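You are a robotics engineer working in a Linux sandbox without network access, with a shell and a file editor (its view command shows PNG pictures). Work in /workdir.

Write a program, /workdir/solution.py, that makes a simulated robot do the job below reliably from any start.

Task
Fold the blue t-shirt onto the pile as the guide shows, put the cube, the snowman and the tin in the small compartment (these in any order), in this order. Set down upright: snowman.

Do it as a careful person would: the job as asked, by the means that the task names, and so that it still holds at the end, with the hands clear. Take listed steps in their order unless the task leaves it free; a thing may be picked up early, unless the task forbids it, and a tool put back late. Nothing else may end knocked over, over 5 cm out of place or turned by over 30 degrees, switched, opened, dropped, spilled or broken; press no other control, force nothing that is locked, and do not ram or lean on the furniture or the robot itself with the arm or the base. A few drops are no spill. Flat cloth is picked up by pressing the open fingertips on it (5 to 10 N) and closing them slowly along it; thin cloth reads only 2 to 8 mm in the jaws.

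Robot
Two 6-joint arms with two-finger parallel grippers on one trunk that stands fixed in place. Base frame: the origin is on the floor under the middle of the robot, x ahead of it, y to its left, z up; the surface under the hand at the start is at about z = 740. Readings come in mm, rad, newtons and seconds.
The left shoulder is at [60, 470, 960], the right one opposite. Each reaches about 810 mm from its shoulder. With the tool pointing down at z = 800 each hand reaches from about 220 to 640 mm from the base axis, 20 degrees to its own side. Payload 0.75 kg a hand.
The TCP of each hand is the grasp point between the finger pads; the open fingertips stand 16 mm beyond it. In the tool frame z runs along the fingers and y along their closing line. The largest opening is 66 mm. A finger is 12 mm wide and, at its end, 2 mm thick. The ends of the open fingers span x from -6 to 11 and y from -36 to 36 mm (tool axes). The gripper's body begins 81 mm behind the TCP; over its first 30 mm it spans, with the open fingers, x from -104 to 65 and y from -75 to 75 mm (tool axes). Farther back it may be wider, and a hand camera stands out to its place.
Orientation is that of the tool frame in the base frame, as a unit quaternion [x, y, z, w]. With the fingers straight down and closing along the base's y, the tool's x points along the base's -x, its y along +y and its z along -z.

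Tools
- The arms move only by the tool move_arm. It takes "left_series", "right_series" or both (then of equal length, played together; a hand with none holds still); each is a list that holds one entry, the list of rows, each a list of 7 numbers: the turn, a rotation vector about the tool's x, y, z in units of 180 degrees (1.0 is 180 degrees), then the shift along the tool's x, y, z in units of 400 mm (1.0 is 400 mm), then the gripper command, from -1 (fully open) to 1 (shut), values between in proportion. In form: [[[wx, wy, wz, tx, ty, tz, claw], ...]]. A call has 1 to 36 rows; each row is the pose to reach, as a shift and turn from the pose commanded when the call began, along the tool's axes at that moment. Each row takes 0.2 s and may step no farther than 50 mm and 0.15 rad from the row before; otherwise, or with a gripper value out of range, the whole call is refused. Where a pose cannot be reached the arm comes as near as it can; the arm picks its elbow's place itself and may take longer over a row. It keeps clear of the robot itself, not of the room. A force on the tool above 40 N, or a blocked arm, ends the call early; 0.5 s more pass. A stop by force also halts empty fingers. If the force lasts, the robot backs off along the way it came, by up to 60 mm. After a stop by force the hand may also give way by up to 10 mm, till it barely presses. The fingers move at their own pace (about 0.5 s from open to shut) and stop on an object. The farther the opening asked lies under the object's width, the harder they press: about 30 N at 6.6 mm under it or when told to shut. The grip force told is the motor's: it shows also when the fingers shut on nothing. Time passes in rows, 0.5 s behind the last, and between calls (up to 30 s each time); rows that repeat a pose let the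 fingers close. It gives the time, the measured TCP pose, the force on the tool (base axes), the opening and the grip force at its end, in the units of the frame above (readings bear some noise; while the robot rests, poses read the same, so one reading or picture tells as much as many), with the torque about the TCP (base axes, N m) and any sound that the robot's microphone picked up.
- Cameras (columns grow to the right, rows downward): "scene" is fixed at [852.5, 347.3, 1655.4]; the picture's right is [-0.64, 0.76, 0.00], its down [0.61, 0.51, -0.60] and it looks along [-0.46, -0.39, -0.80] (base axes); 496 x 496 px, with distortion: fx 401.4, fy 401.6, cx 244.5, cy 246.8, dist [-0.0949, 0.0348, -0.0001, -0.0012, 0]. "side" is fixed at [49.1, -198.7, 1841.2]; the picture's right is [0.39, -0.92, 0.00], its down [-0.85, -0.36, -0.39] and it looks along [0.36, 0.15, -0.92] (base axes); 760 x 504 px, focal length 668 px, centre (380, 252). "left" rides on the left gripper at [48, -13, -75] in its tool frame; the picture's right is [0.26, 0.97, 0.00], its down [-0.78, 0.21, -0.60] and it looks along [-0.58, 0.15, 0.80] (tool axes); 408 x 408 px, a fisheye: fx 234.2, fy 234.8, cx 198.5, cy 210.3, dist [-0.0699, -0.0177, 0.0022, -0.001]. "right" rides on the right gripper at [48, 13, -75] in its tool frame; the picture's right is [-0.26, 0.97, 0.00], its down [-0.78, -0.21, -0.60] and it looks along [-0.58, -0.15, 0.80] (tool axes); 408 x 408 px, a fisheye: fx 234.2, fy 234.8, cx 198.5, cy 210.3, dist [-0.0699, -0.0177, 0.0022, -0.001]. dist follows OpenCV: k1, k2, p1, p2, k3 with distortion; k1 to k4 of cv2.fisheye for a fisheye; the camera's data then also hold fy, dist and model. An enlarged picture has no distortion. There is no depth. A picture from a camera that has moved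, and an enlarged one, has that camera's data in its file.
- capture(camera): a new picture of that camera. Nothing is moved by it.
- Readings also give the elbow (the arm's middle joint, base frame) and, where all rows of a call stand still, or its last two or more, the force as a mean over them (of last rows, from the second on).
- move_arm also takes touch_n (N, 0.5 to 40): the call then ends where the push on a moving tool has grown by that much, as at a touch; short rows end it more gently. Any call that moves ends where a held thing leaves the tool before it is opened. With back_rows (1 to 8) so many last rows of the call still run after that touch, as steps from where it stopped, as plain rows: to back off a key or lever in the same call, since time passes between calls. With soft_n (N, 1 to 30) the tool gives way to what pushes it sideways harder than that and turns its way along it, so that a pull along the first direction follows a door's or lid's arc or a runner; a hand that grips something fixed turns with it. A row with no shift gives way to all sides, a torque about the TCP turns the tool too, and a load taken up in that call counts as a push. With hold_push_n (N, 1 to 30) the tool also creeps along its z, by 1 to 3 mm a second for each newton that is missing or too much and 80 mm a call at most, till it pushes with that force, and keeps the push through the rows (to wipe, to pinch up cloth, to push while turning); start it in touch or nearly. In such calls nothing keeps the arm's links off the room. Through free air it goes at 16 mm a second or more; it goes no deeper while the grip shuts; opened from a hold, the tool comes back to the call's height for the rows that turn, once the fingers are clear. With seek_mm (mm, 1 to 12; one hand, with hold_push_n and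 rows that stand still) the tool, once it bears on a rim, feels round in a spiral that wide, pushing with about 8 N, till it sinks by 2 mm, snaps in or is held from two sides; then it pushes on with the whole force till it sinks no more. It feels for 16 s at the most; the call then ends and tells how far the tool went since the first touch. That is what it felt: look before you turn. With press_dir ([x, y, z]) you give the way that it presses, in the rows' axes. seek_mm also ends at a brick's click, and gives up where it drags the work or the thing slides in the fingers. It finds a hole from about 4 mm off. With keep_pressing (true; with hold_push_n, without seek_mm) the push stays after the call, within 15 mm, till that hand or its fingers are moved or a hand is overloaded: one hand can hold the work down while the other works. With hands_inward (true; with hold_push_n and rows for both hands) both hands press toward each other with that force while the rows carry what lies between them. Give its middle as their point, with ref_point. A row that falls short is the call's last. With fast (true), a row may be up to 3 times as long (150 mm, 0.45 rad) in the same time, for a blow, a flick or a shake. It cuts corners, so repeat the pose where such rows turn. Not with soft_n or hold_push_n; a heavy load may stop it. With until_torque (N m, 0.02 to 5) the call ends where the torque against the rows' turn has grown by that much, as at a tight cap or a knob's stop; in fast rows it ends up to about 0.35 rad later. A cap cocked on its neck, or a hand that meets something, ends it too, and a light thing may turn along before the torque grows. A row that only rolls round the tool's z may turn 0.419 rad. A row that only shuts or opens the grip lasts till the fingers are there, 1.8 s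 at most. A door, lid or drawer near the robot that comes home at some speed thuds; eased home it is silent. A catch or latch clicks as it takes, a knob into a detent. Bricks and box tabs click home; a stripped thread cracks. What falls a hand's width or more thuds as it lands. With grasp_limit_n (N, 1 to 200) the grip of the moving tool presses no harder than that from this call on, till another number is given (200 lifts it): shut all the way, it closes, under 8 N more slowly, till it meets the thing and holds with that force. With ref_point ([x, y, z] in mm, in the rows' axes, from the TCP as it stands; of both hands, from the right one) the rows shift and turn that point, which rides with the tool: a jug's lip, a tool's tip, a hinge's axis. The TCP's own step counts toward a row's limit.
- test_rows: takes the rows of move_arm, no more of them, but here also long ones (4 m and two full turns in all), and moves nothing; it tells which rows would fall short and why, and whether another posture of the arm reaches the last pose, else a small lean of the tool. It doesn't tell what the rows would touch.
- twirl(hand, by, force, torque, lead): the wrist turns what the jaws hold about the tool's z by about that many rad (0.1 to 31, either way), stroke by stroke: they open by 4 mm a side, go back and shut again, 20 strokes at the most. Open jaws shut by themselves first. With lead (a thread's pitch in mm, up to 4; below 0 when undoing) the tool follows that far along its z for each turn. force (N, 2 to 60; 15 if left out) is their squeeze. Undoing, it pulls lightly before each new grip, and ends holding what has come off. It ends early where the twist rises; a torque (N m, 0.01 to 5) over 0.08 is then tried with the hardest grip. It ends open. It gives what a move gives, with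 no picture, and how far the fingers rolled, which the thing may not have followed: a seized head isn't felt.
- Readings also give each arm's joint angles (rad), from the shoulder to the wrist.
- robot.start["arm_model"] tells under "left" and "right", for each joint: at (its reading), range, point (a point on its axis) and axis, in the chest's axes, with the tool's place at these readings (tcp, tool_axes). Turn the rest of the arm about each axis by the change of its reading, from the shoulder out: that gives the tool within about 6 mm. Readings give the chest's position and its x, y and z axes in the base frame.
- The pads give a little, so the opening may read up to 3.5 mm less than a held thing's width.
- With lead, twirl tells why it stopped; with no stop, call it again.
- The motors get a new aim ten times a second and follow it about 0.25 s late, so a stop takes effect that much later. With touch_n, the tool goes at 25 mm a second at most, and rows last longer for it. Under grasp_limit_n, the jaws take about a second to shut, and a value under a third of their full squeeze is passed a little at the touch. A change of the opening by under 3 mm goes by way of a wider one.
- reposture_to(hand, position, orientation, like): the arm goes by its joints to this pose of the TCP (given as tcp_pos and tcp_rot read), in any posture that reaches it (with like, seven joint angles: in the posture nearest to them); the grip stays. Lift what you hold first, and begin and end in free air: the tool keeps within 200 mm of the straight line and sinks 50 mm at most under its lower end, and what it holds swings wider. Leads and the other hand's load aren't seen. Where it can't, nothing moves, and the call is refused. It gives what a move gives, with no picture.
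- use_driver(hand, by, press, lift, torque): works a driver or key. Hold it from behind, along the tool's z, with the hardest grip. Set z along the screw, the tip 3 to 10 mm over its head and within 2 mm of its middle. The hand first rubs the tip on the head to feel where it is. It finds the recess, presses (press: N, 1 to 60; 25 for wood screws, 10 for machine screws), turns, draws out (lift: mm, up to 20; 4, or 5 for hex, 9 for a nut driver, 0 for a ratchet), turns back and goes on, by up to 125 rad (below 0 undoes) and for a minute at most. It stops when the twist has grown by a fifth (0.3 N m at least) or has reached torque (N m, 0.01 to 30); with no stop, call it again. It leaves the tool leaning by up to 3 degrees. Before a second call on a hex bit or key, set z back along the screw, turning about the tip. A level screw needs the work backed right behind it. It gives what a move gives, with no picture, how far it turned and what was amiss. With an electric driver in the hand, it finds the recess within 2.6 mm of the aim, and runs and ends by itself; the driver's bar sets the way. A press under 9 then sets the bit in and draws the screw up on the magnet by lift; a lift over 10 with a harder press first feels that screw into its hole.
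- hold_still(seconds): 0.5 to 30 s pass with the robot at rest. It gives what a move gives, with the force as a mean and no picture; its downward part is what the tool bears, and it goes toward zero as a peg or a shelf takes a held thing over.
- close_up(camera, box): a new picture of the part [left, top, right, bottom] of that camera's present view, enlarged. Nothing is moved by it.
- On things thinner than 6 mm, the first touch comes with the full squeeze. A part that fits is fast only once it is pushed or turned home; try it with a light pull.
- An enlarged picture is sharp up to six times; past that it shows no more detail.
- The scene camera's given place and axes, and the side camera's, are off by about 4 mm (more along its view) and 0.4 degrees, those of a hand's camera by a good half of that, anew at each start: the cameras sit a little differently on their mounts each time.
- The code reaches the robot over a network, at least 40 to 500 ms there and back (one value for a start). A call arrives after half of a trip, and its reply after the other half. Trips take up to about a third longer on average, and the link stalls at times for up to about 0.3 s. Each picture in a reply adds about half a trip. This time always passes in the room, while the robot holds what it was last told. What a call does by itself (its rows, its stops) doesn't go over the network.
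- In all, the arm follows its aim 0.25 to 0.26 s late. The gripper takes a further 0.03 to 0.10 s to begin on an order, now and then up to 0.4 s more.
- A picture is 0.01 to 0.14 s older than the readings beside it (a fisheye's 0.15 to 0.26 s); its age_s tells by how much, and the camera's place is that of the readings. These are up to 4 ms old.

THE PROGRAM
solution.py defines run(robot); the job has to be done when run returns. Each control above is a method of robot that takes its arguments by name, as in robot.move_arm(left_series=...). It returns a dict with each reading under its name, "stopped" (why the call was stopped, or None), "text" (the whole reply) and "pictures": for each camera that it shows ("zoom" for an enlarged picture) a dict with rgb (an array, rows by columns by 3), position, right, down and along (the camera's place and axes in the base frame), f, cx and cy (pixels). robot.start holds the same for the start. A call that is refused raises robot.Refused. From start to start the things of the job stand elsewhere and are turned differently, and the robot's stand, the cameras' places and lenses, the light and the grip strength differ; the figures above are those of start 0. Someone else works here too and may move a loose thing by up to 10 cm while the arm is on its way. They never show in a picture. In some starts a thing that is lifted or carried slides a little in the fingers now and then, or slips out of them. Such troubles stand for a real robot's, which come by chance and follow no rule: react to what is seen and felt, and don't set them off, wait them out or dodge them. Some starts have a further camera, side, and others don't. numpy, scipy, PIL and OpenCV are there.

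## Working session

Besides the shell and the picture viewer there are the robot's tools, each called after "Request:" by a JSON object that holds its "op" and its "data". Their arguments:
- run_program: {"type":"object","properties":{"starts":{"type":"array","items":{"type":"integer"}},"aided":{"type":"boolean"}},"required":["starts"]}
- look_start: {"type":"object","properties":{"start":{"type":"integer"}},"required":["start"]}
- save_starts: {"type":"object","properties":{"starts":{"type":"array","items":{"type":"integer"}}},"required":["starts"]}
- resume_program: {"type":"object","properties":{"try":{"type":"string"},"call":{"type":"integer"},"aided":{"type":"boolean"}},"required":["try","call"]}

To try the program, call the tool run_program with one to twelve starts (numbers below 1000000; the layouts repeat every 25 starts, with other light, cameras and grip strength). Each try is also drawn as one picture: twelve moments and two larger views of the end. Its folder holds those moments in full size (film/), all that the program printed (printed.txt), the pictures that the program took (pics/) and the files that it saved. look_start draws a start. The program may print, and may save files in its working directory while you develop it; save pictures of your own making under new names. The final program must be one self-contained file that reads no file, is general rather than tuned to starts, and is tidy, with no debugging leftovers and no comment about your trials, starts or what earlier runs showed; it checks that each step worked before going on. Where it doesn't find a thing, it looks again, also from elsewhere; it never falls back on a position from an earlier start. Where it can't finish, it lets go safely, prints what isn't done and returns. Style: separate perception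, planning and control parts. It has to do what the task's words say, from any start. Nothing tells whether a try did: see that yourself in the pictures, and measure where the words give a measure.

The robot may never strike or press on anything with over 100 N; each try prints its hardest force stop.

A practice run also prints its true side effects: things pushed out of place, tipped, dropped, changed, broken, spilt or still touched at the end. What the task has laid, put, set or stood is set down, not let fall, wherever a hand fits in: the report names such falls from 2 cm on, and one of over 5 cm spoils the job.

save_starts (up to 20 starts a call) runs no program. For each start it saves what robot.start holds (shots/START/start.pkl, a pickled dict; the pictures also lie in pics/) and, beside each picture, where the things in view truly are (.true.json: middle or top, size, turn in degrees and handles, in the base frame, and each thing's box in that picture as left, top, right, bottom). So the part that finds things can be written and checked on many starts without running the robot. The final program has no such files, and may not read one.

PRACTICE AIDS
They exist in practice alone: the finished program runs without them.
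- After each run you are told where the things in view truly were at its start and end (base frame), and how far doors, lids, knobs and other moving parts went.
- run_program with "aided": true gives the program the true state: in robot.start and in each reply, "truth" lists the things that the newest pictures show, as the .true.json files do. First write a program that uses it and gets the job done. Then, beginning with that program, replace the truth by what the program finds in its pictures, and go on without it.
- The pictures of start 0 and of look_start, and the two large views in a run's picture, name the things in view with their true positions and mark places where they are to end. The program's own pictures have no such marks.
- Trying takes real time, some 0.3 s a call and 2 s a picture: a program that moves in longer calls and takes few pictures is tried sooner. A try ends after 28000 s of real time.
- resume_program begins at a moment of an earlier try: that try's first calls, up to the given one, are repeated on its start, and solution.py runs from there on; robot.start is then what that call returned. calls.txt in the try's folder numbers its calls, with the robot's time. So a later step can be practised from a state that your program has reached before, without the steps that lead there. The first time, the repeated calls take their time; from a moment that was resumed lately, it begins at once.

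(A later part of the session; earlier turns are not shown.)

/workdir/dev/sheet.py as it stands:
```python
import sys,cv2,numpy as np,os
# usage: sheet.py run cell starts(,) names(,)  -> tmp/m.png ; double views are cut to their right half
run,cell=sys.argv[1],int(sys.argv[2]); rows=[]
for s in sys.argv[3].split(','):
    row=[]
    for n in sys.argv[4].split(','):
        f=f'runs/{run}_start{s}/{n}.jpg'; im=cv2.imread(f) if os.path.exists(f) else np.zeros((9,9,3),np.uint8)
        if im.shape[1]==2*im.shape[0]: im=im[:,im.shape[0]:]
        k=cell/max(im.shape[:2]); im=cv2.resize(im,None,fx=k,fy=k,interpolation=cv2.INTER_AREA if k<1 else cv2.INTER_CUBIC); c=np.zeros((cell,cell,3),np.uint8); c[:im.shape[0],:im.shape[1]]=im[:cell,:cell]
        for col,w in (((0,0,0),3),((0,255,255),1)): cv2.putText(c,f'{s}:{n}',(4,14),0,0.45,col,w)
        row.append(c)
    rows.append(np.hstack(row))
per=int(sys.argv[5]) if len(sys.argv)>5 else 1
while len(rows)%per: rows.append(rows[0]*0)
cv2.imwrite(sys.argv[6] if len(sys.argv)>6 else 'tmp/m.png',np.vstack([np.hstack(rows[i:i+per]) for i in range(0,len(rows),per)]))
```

View /workdir/tmp/m.png

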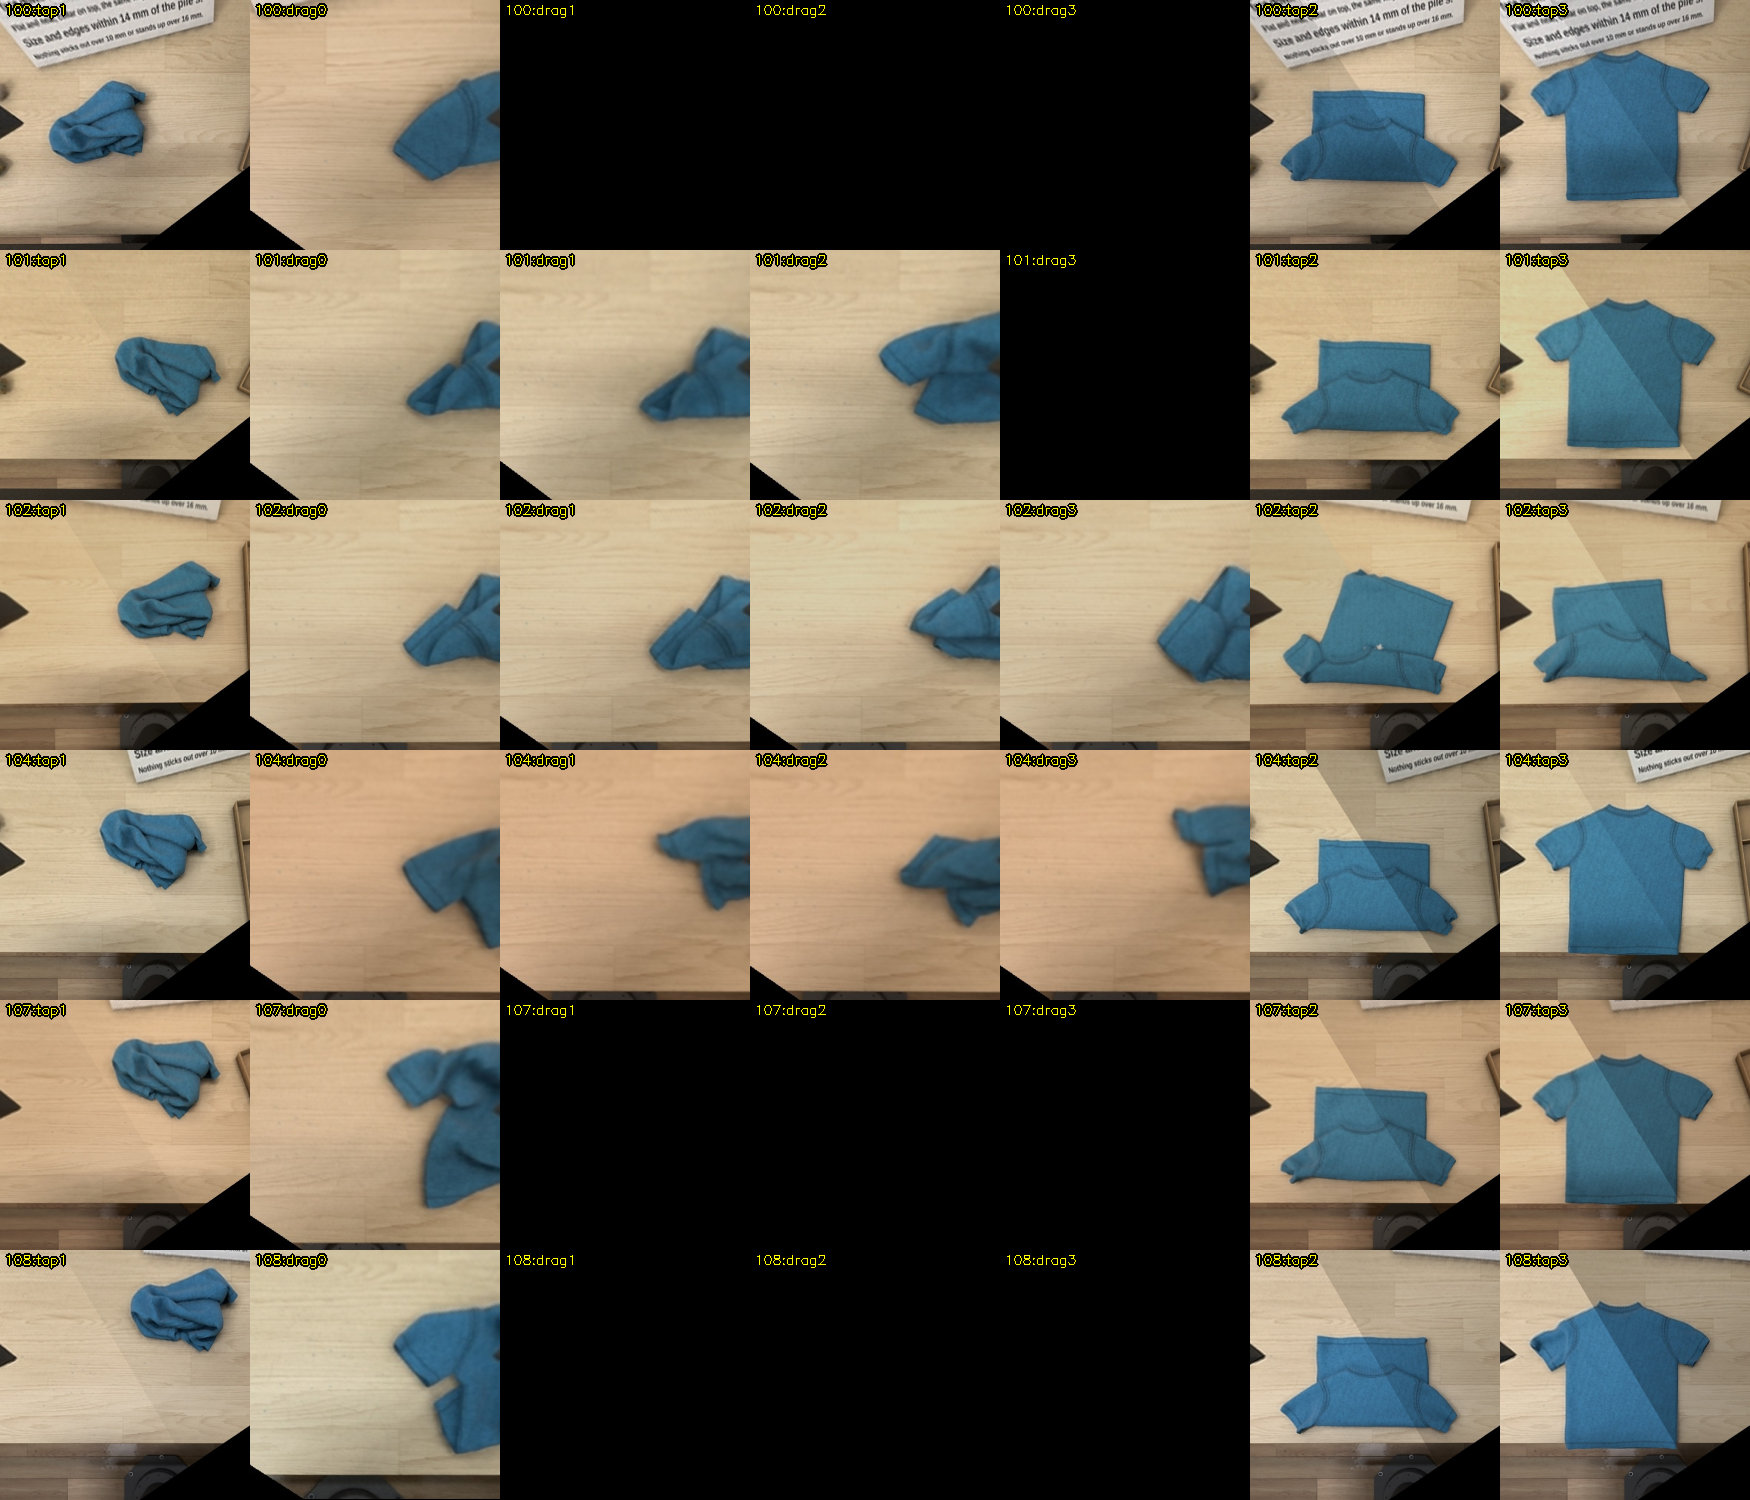

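View /workdir/tmp/m2.png

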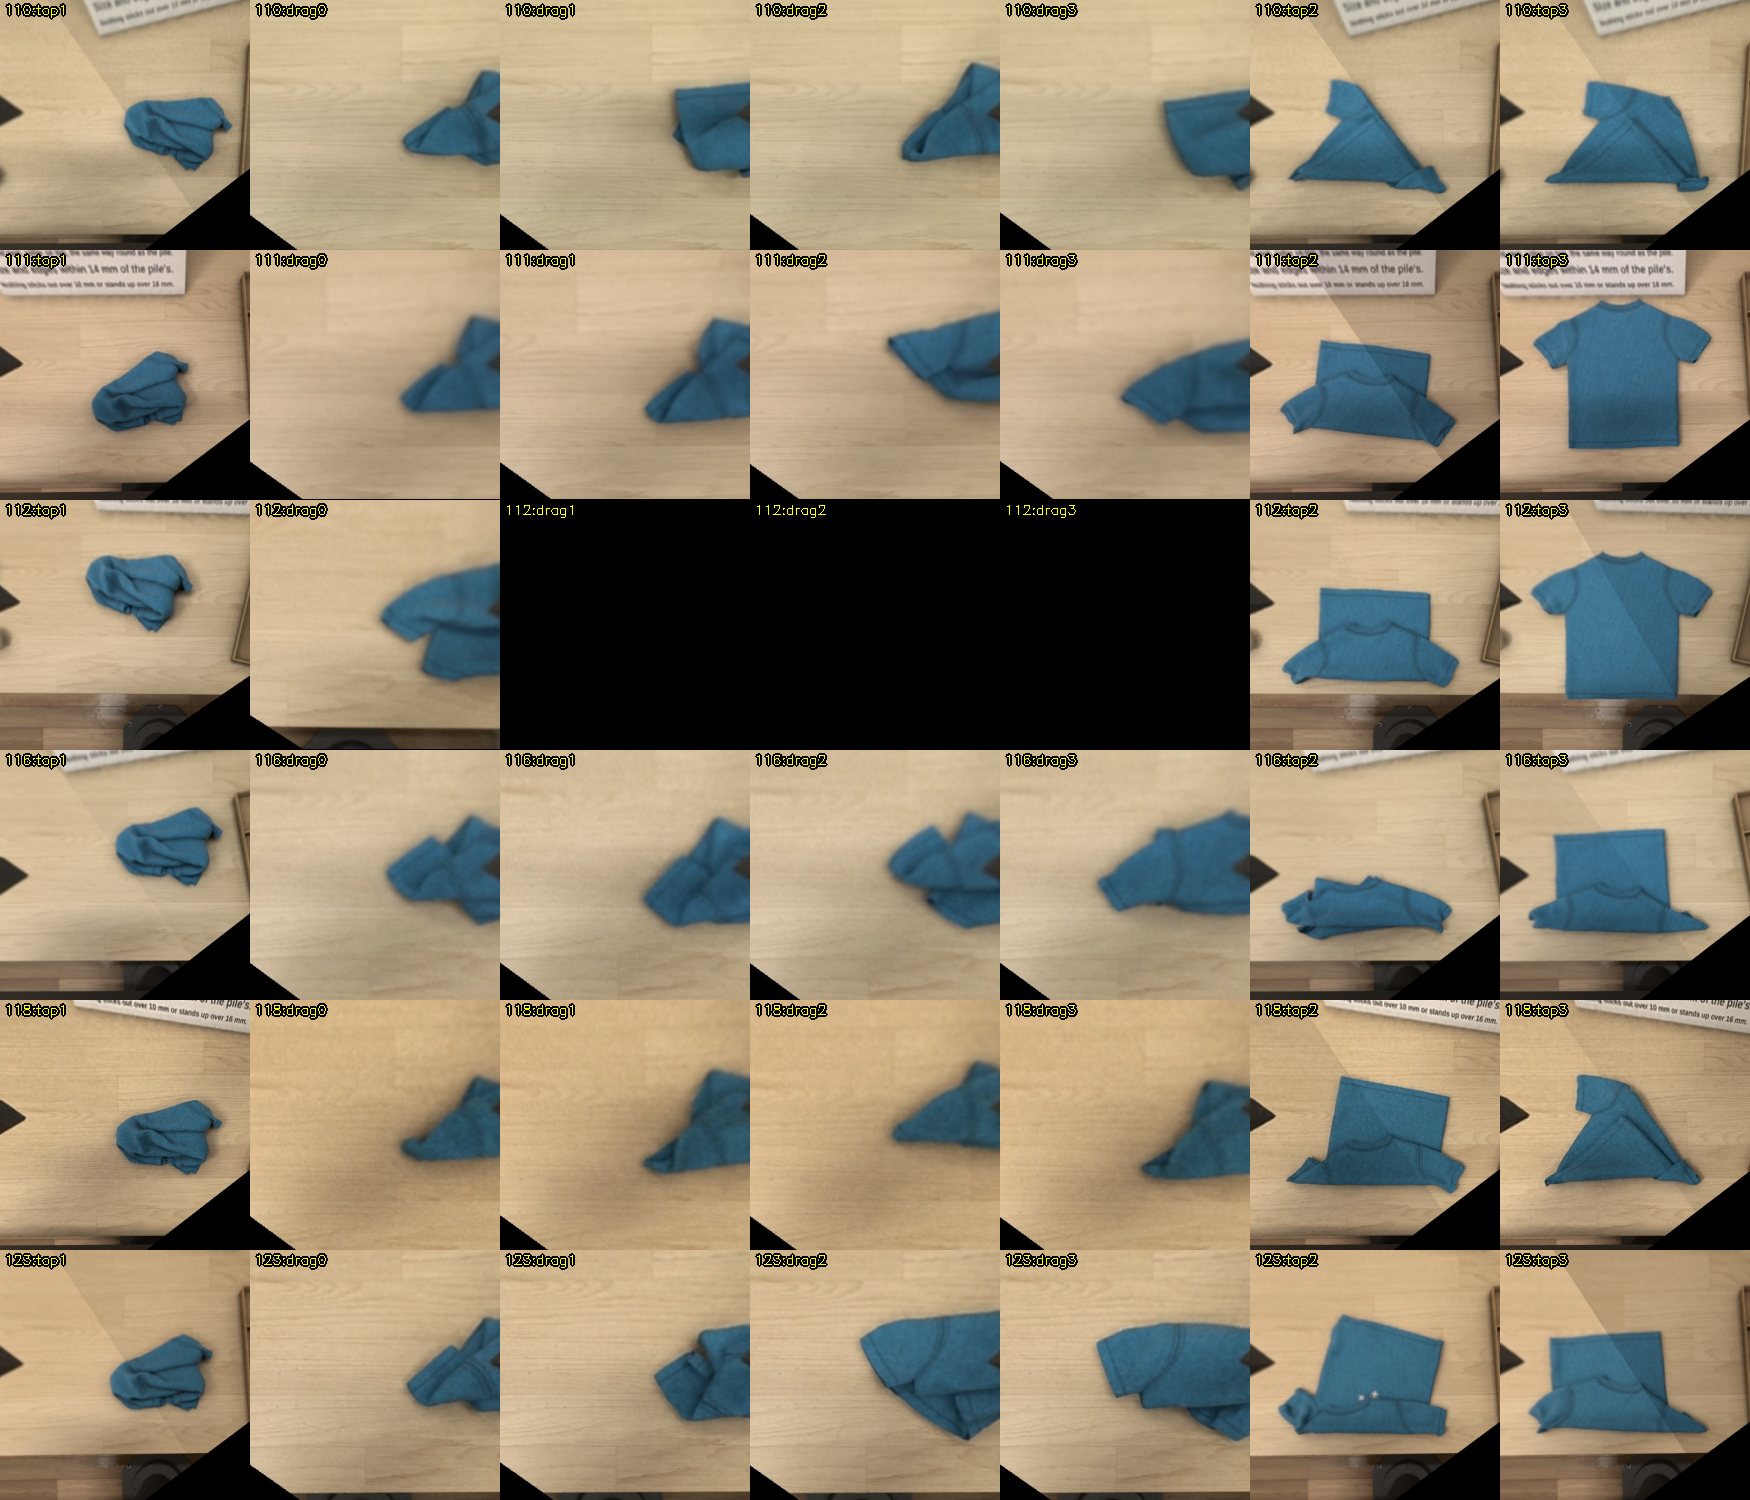

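```bash
cd /workdir && for s in 100 101 102 104 107 108 110 111 112 118 123; do echo -n "$s: "; ls runs/018_start$s | grep -E "^top" | wc -l; done; python3 dev/sheet.py 018 250 100,101,104,107,108,111,112 top3,top4,top5,top6,top7,pile0,pile1 1 tmp/m.png; python3 dev/sheet.py 018 250 102,123 top4,top5,top6,top7,top8,top9,top10 1 tmp/m2.png;  python3 dev/sheet.py 018 250 110,118 top6,top7,top8,top9,top10,pile0,pile1 1 tmp/m3.png; python3 -c "
import cv2,numpy as np
cv2.imwrite('tmp/m2.png',np.vstack([cv2.imread('tmp/m2.png'),cv2.imread('tmp/m3.png')]))"
```

```text
100: 8
101: 8
102: 15
104: 15
107: 8
108: 8
110: 11
111: 14
112: 8
118: 15
123: 15
```

View /workdir/tmp/m.png

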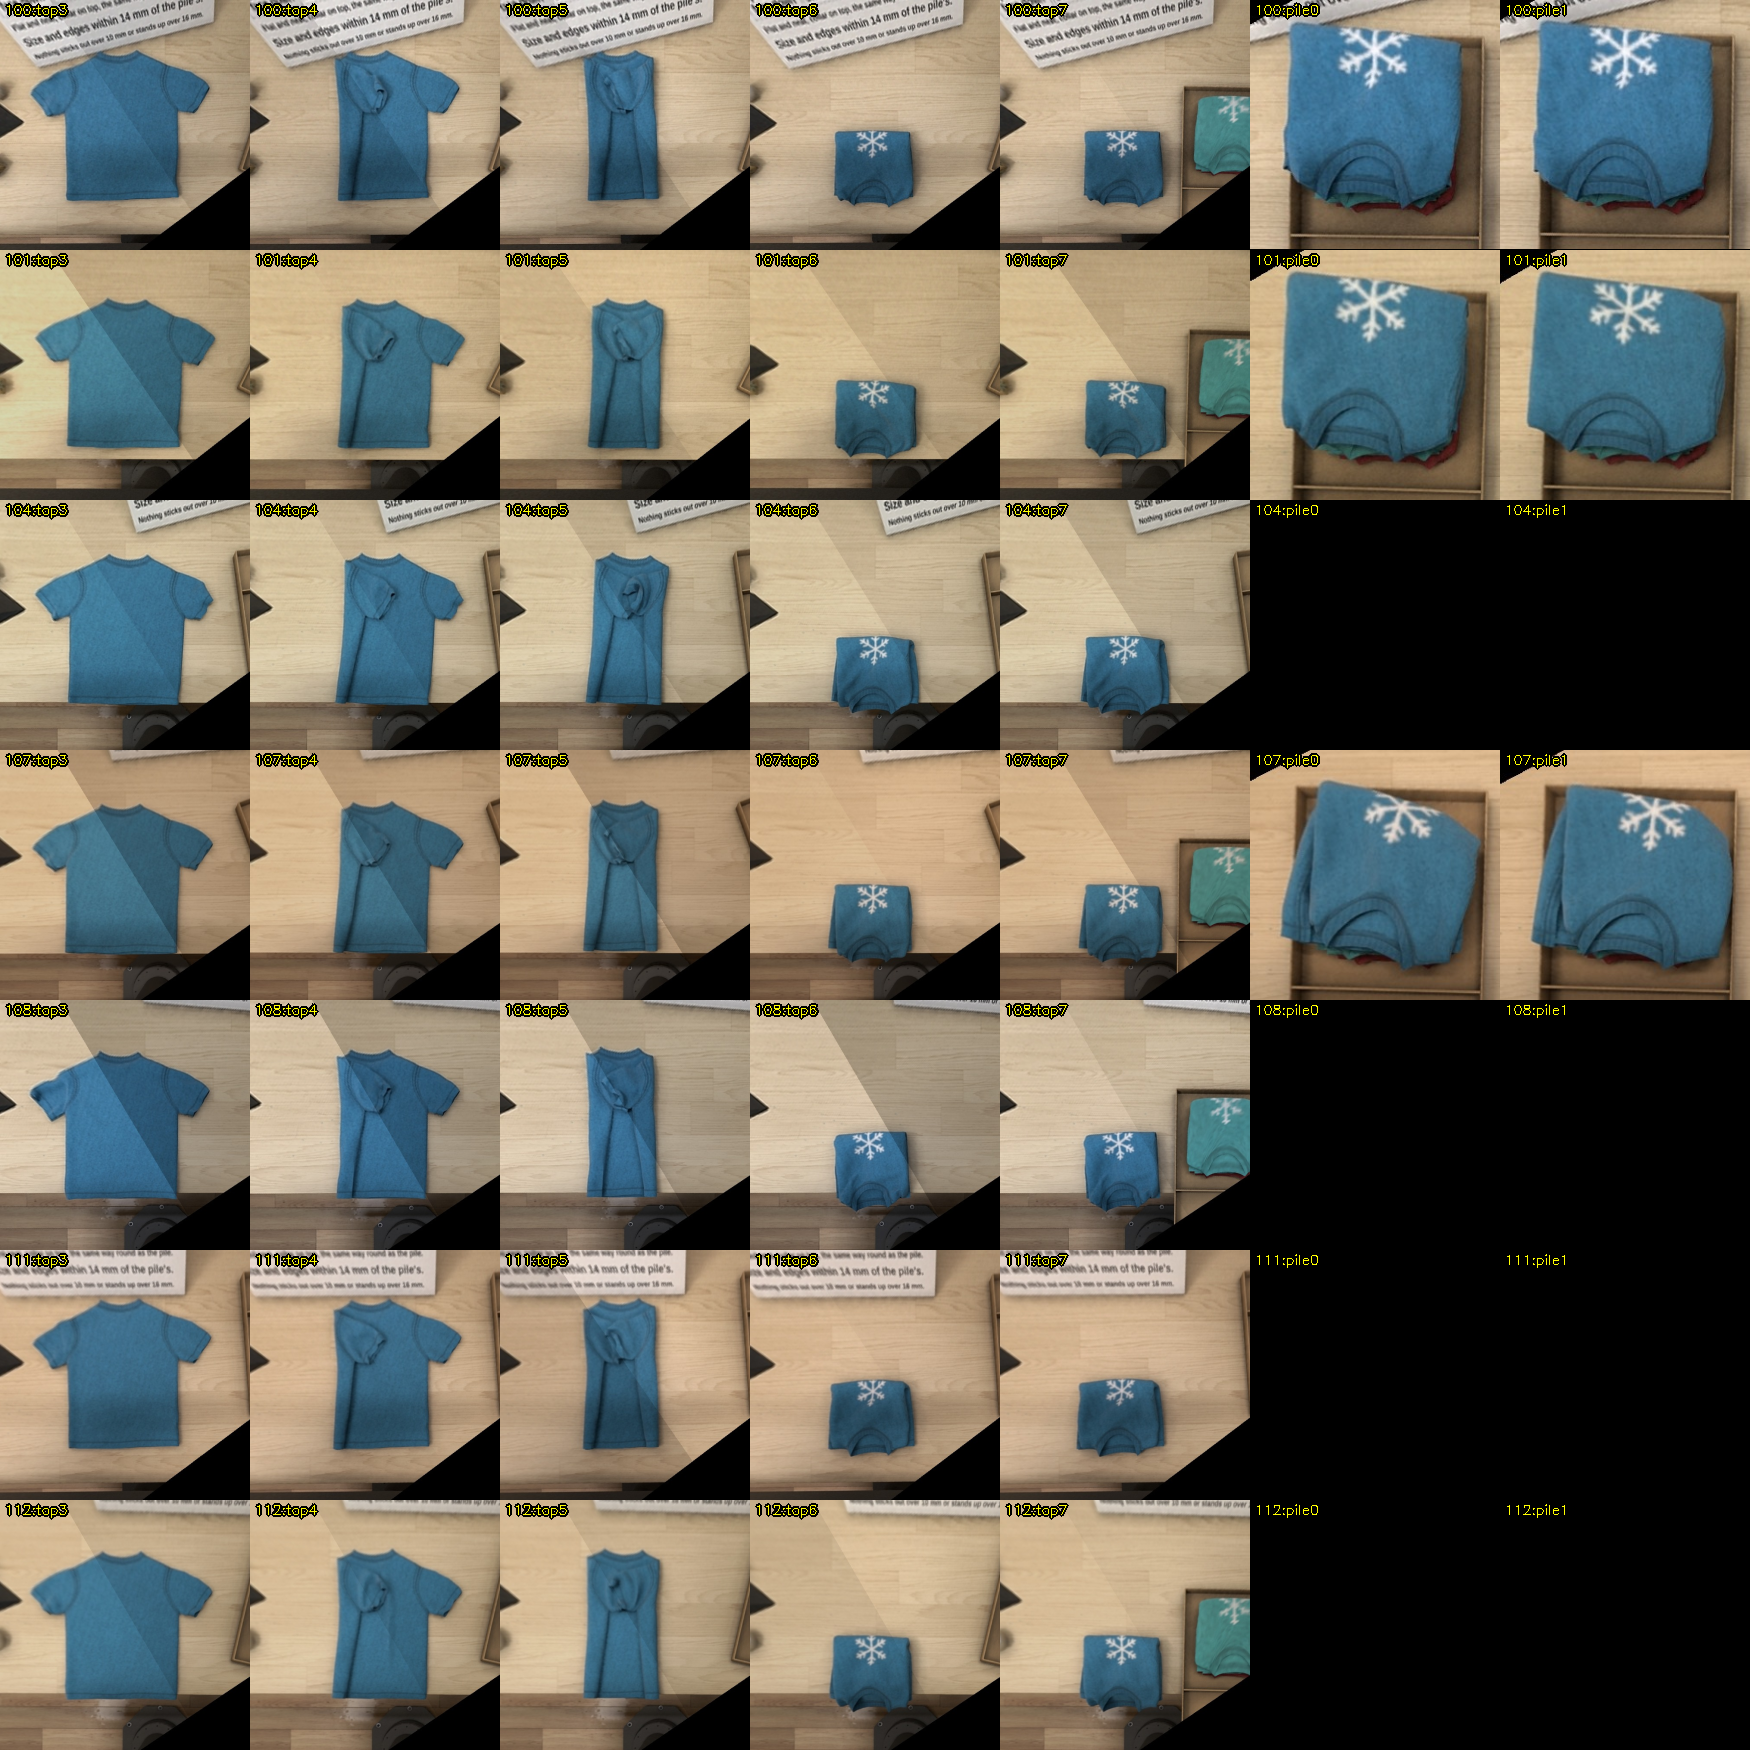

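View /workdir/tmp/m2.png

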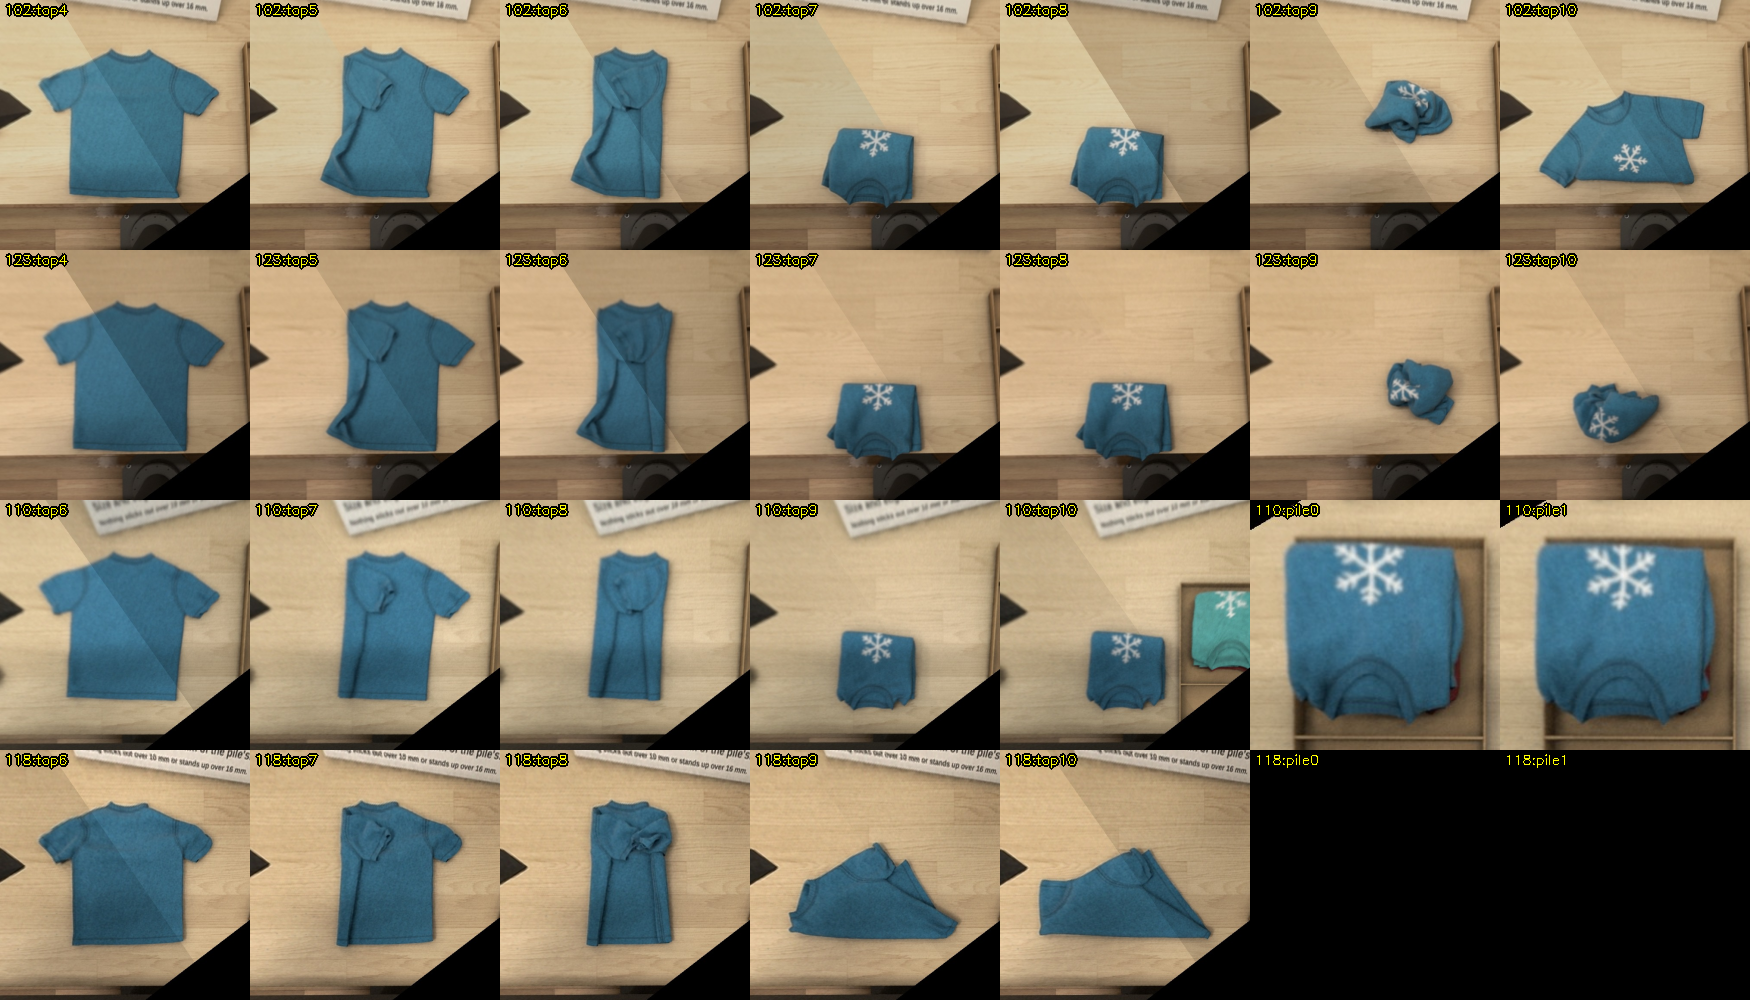

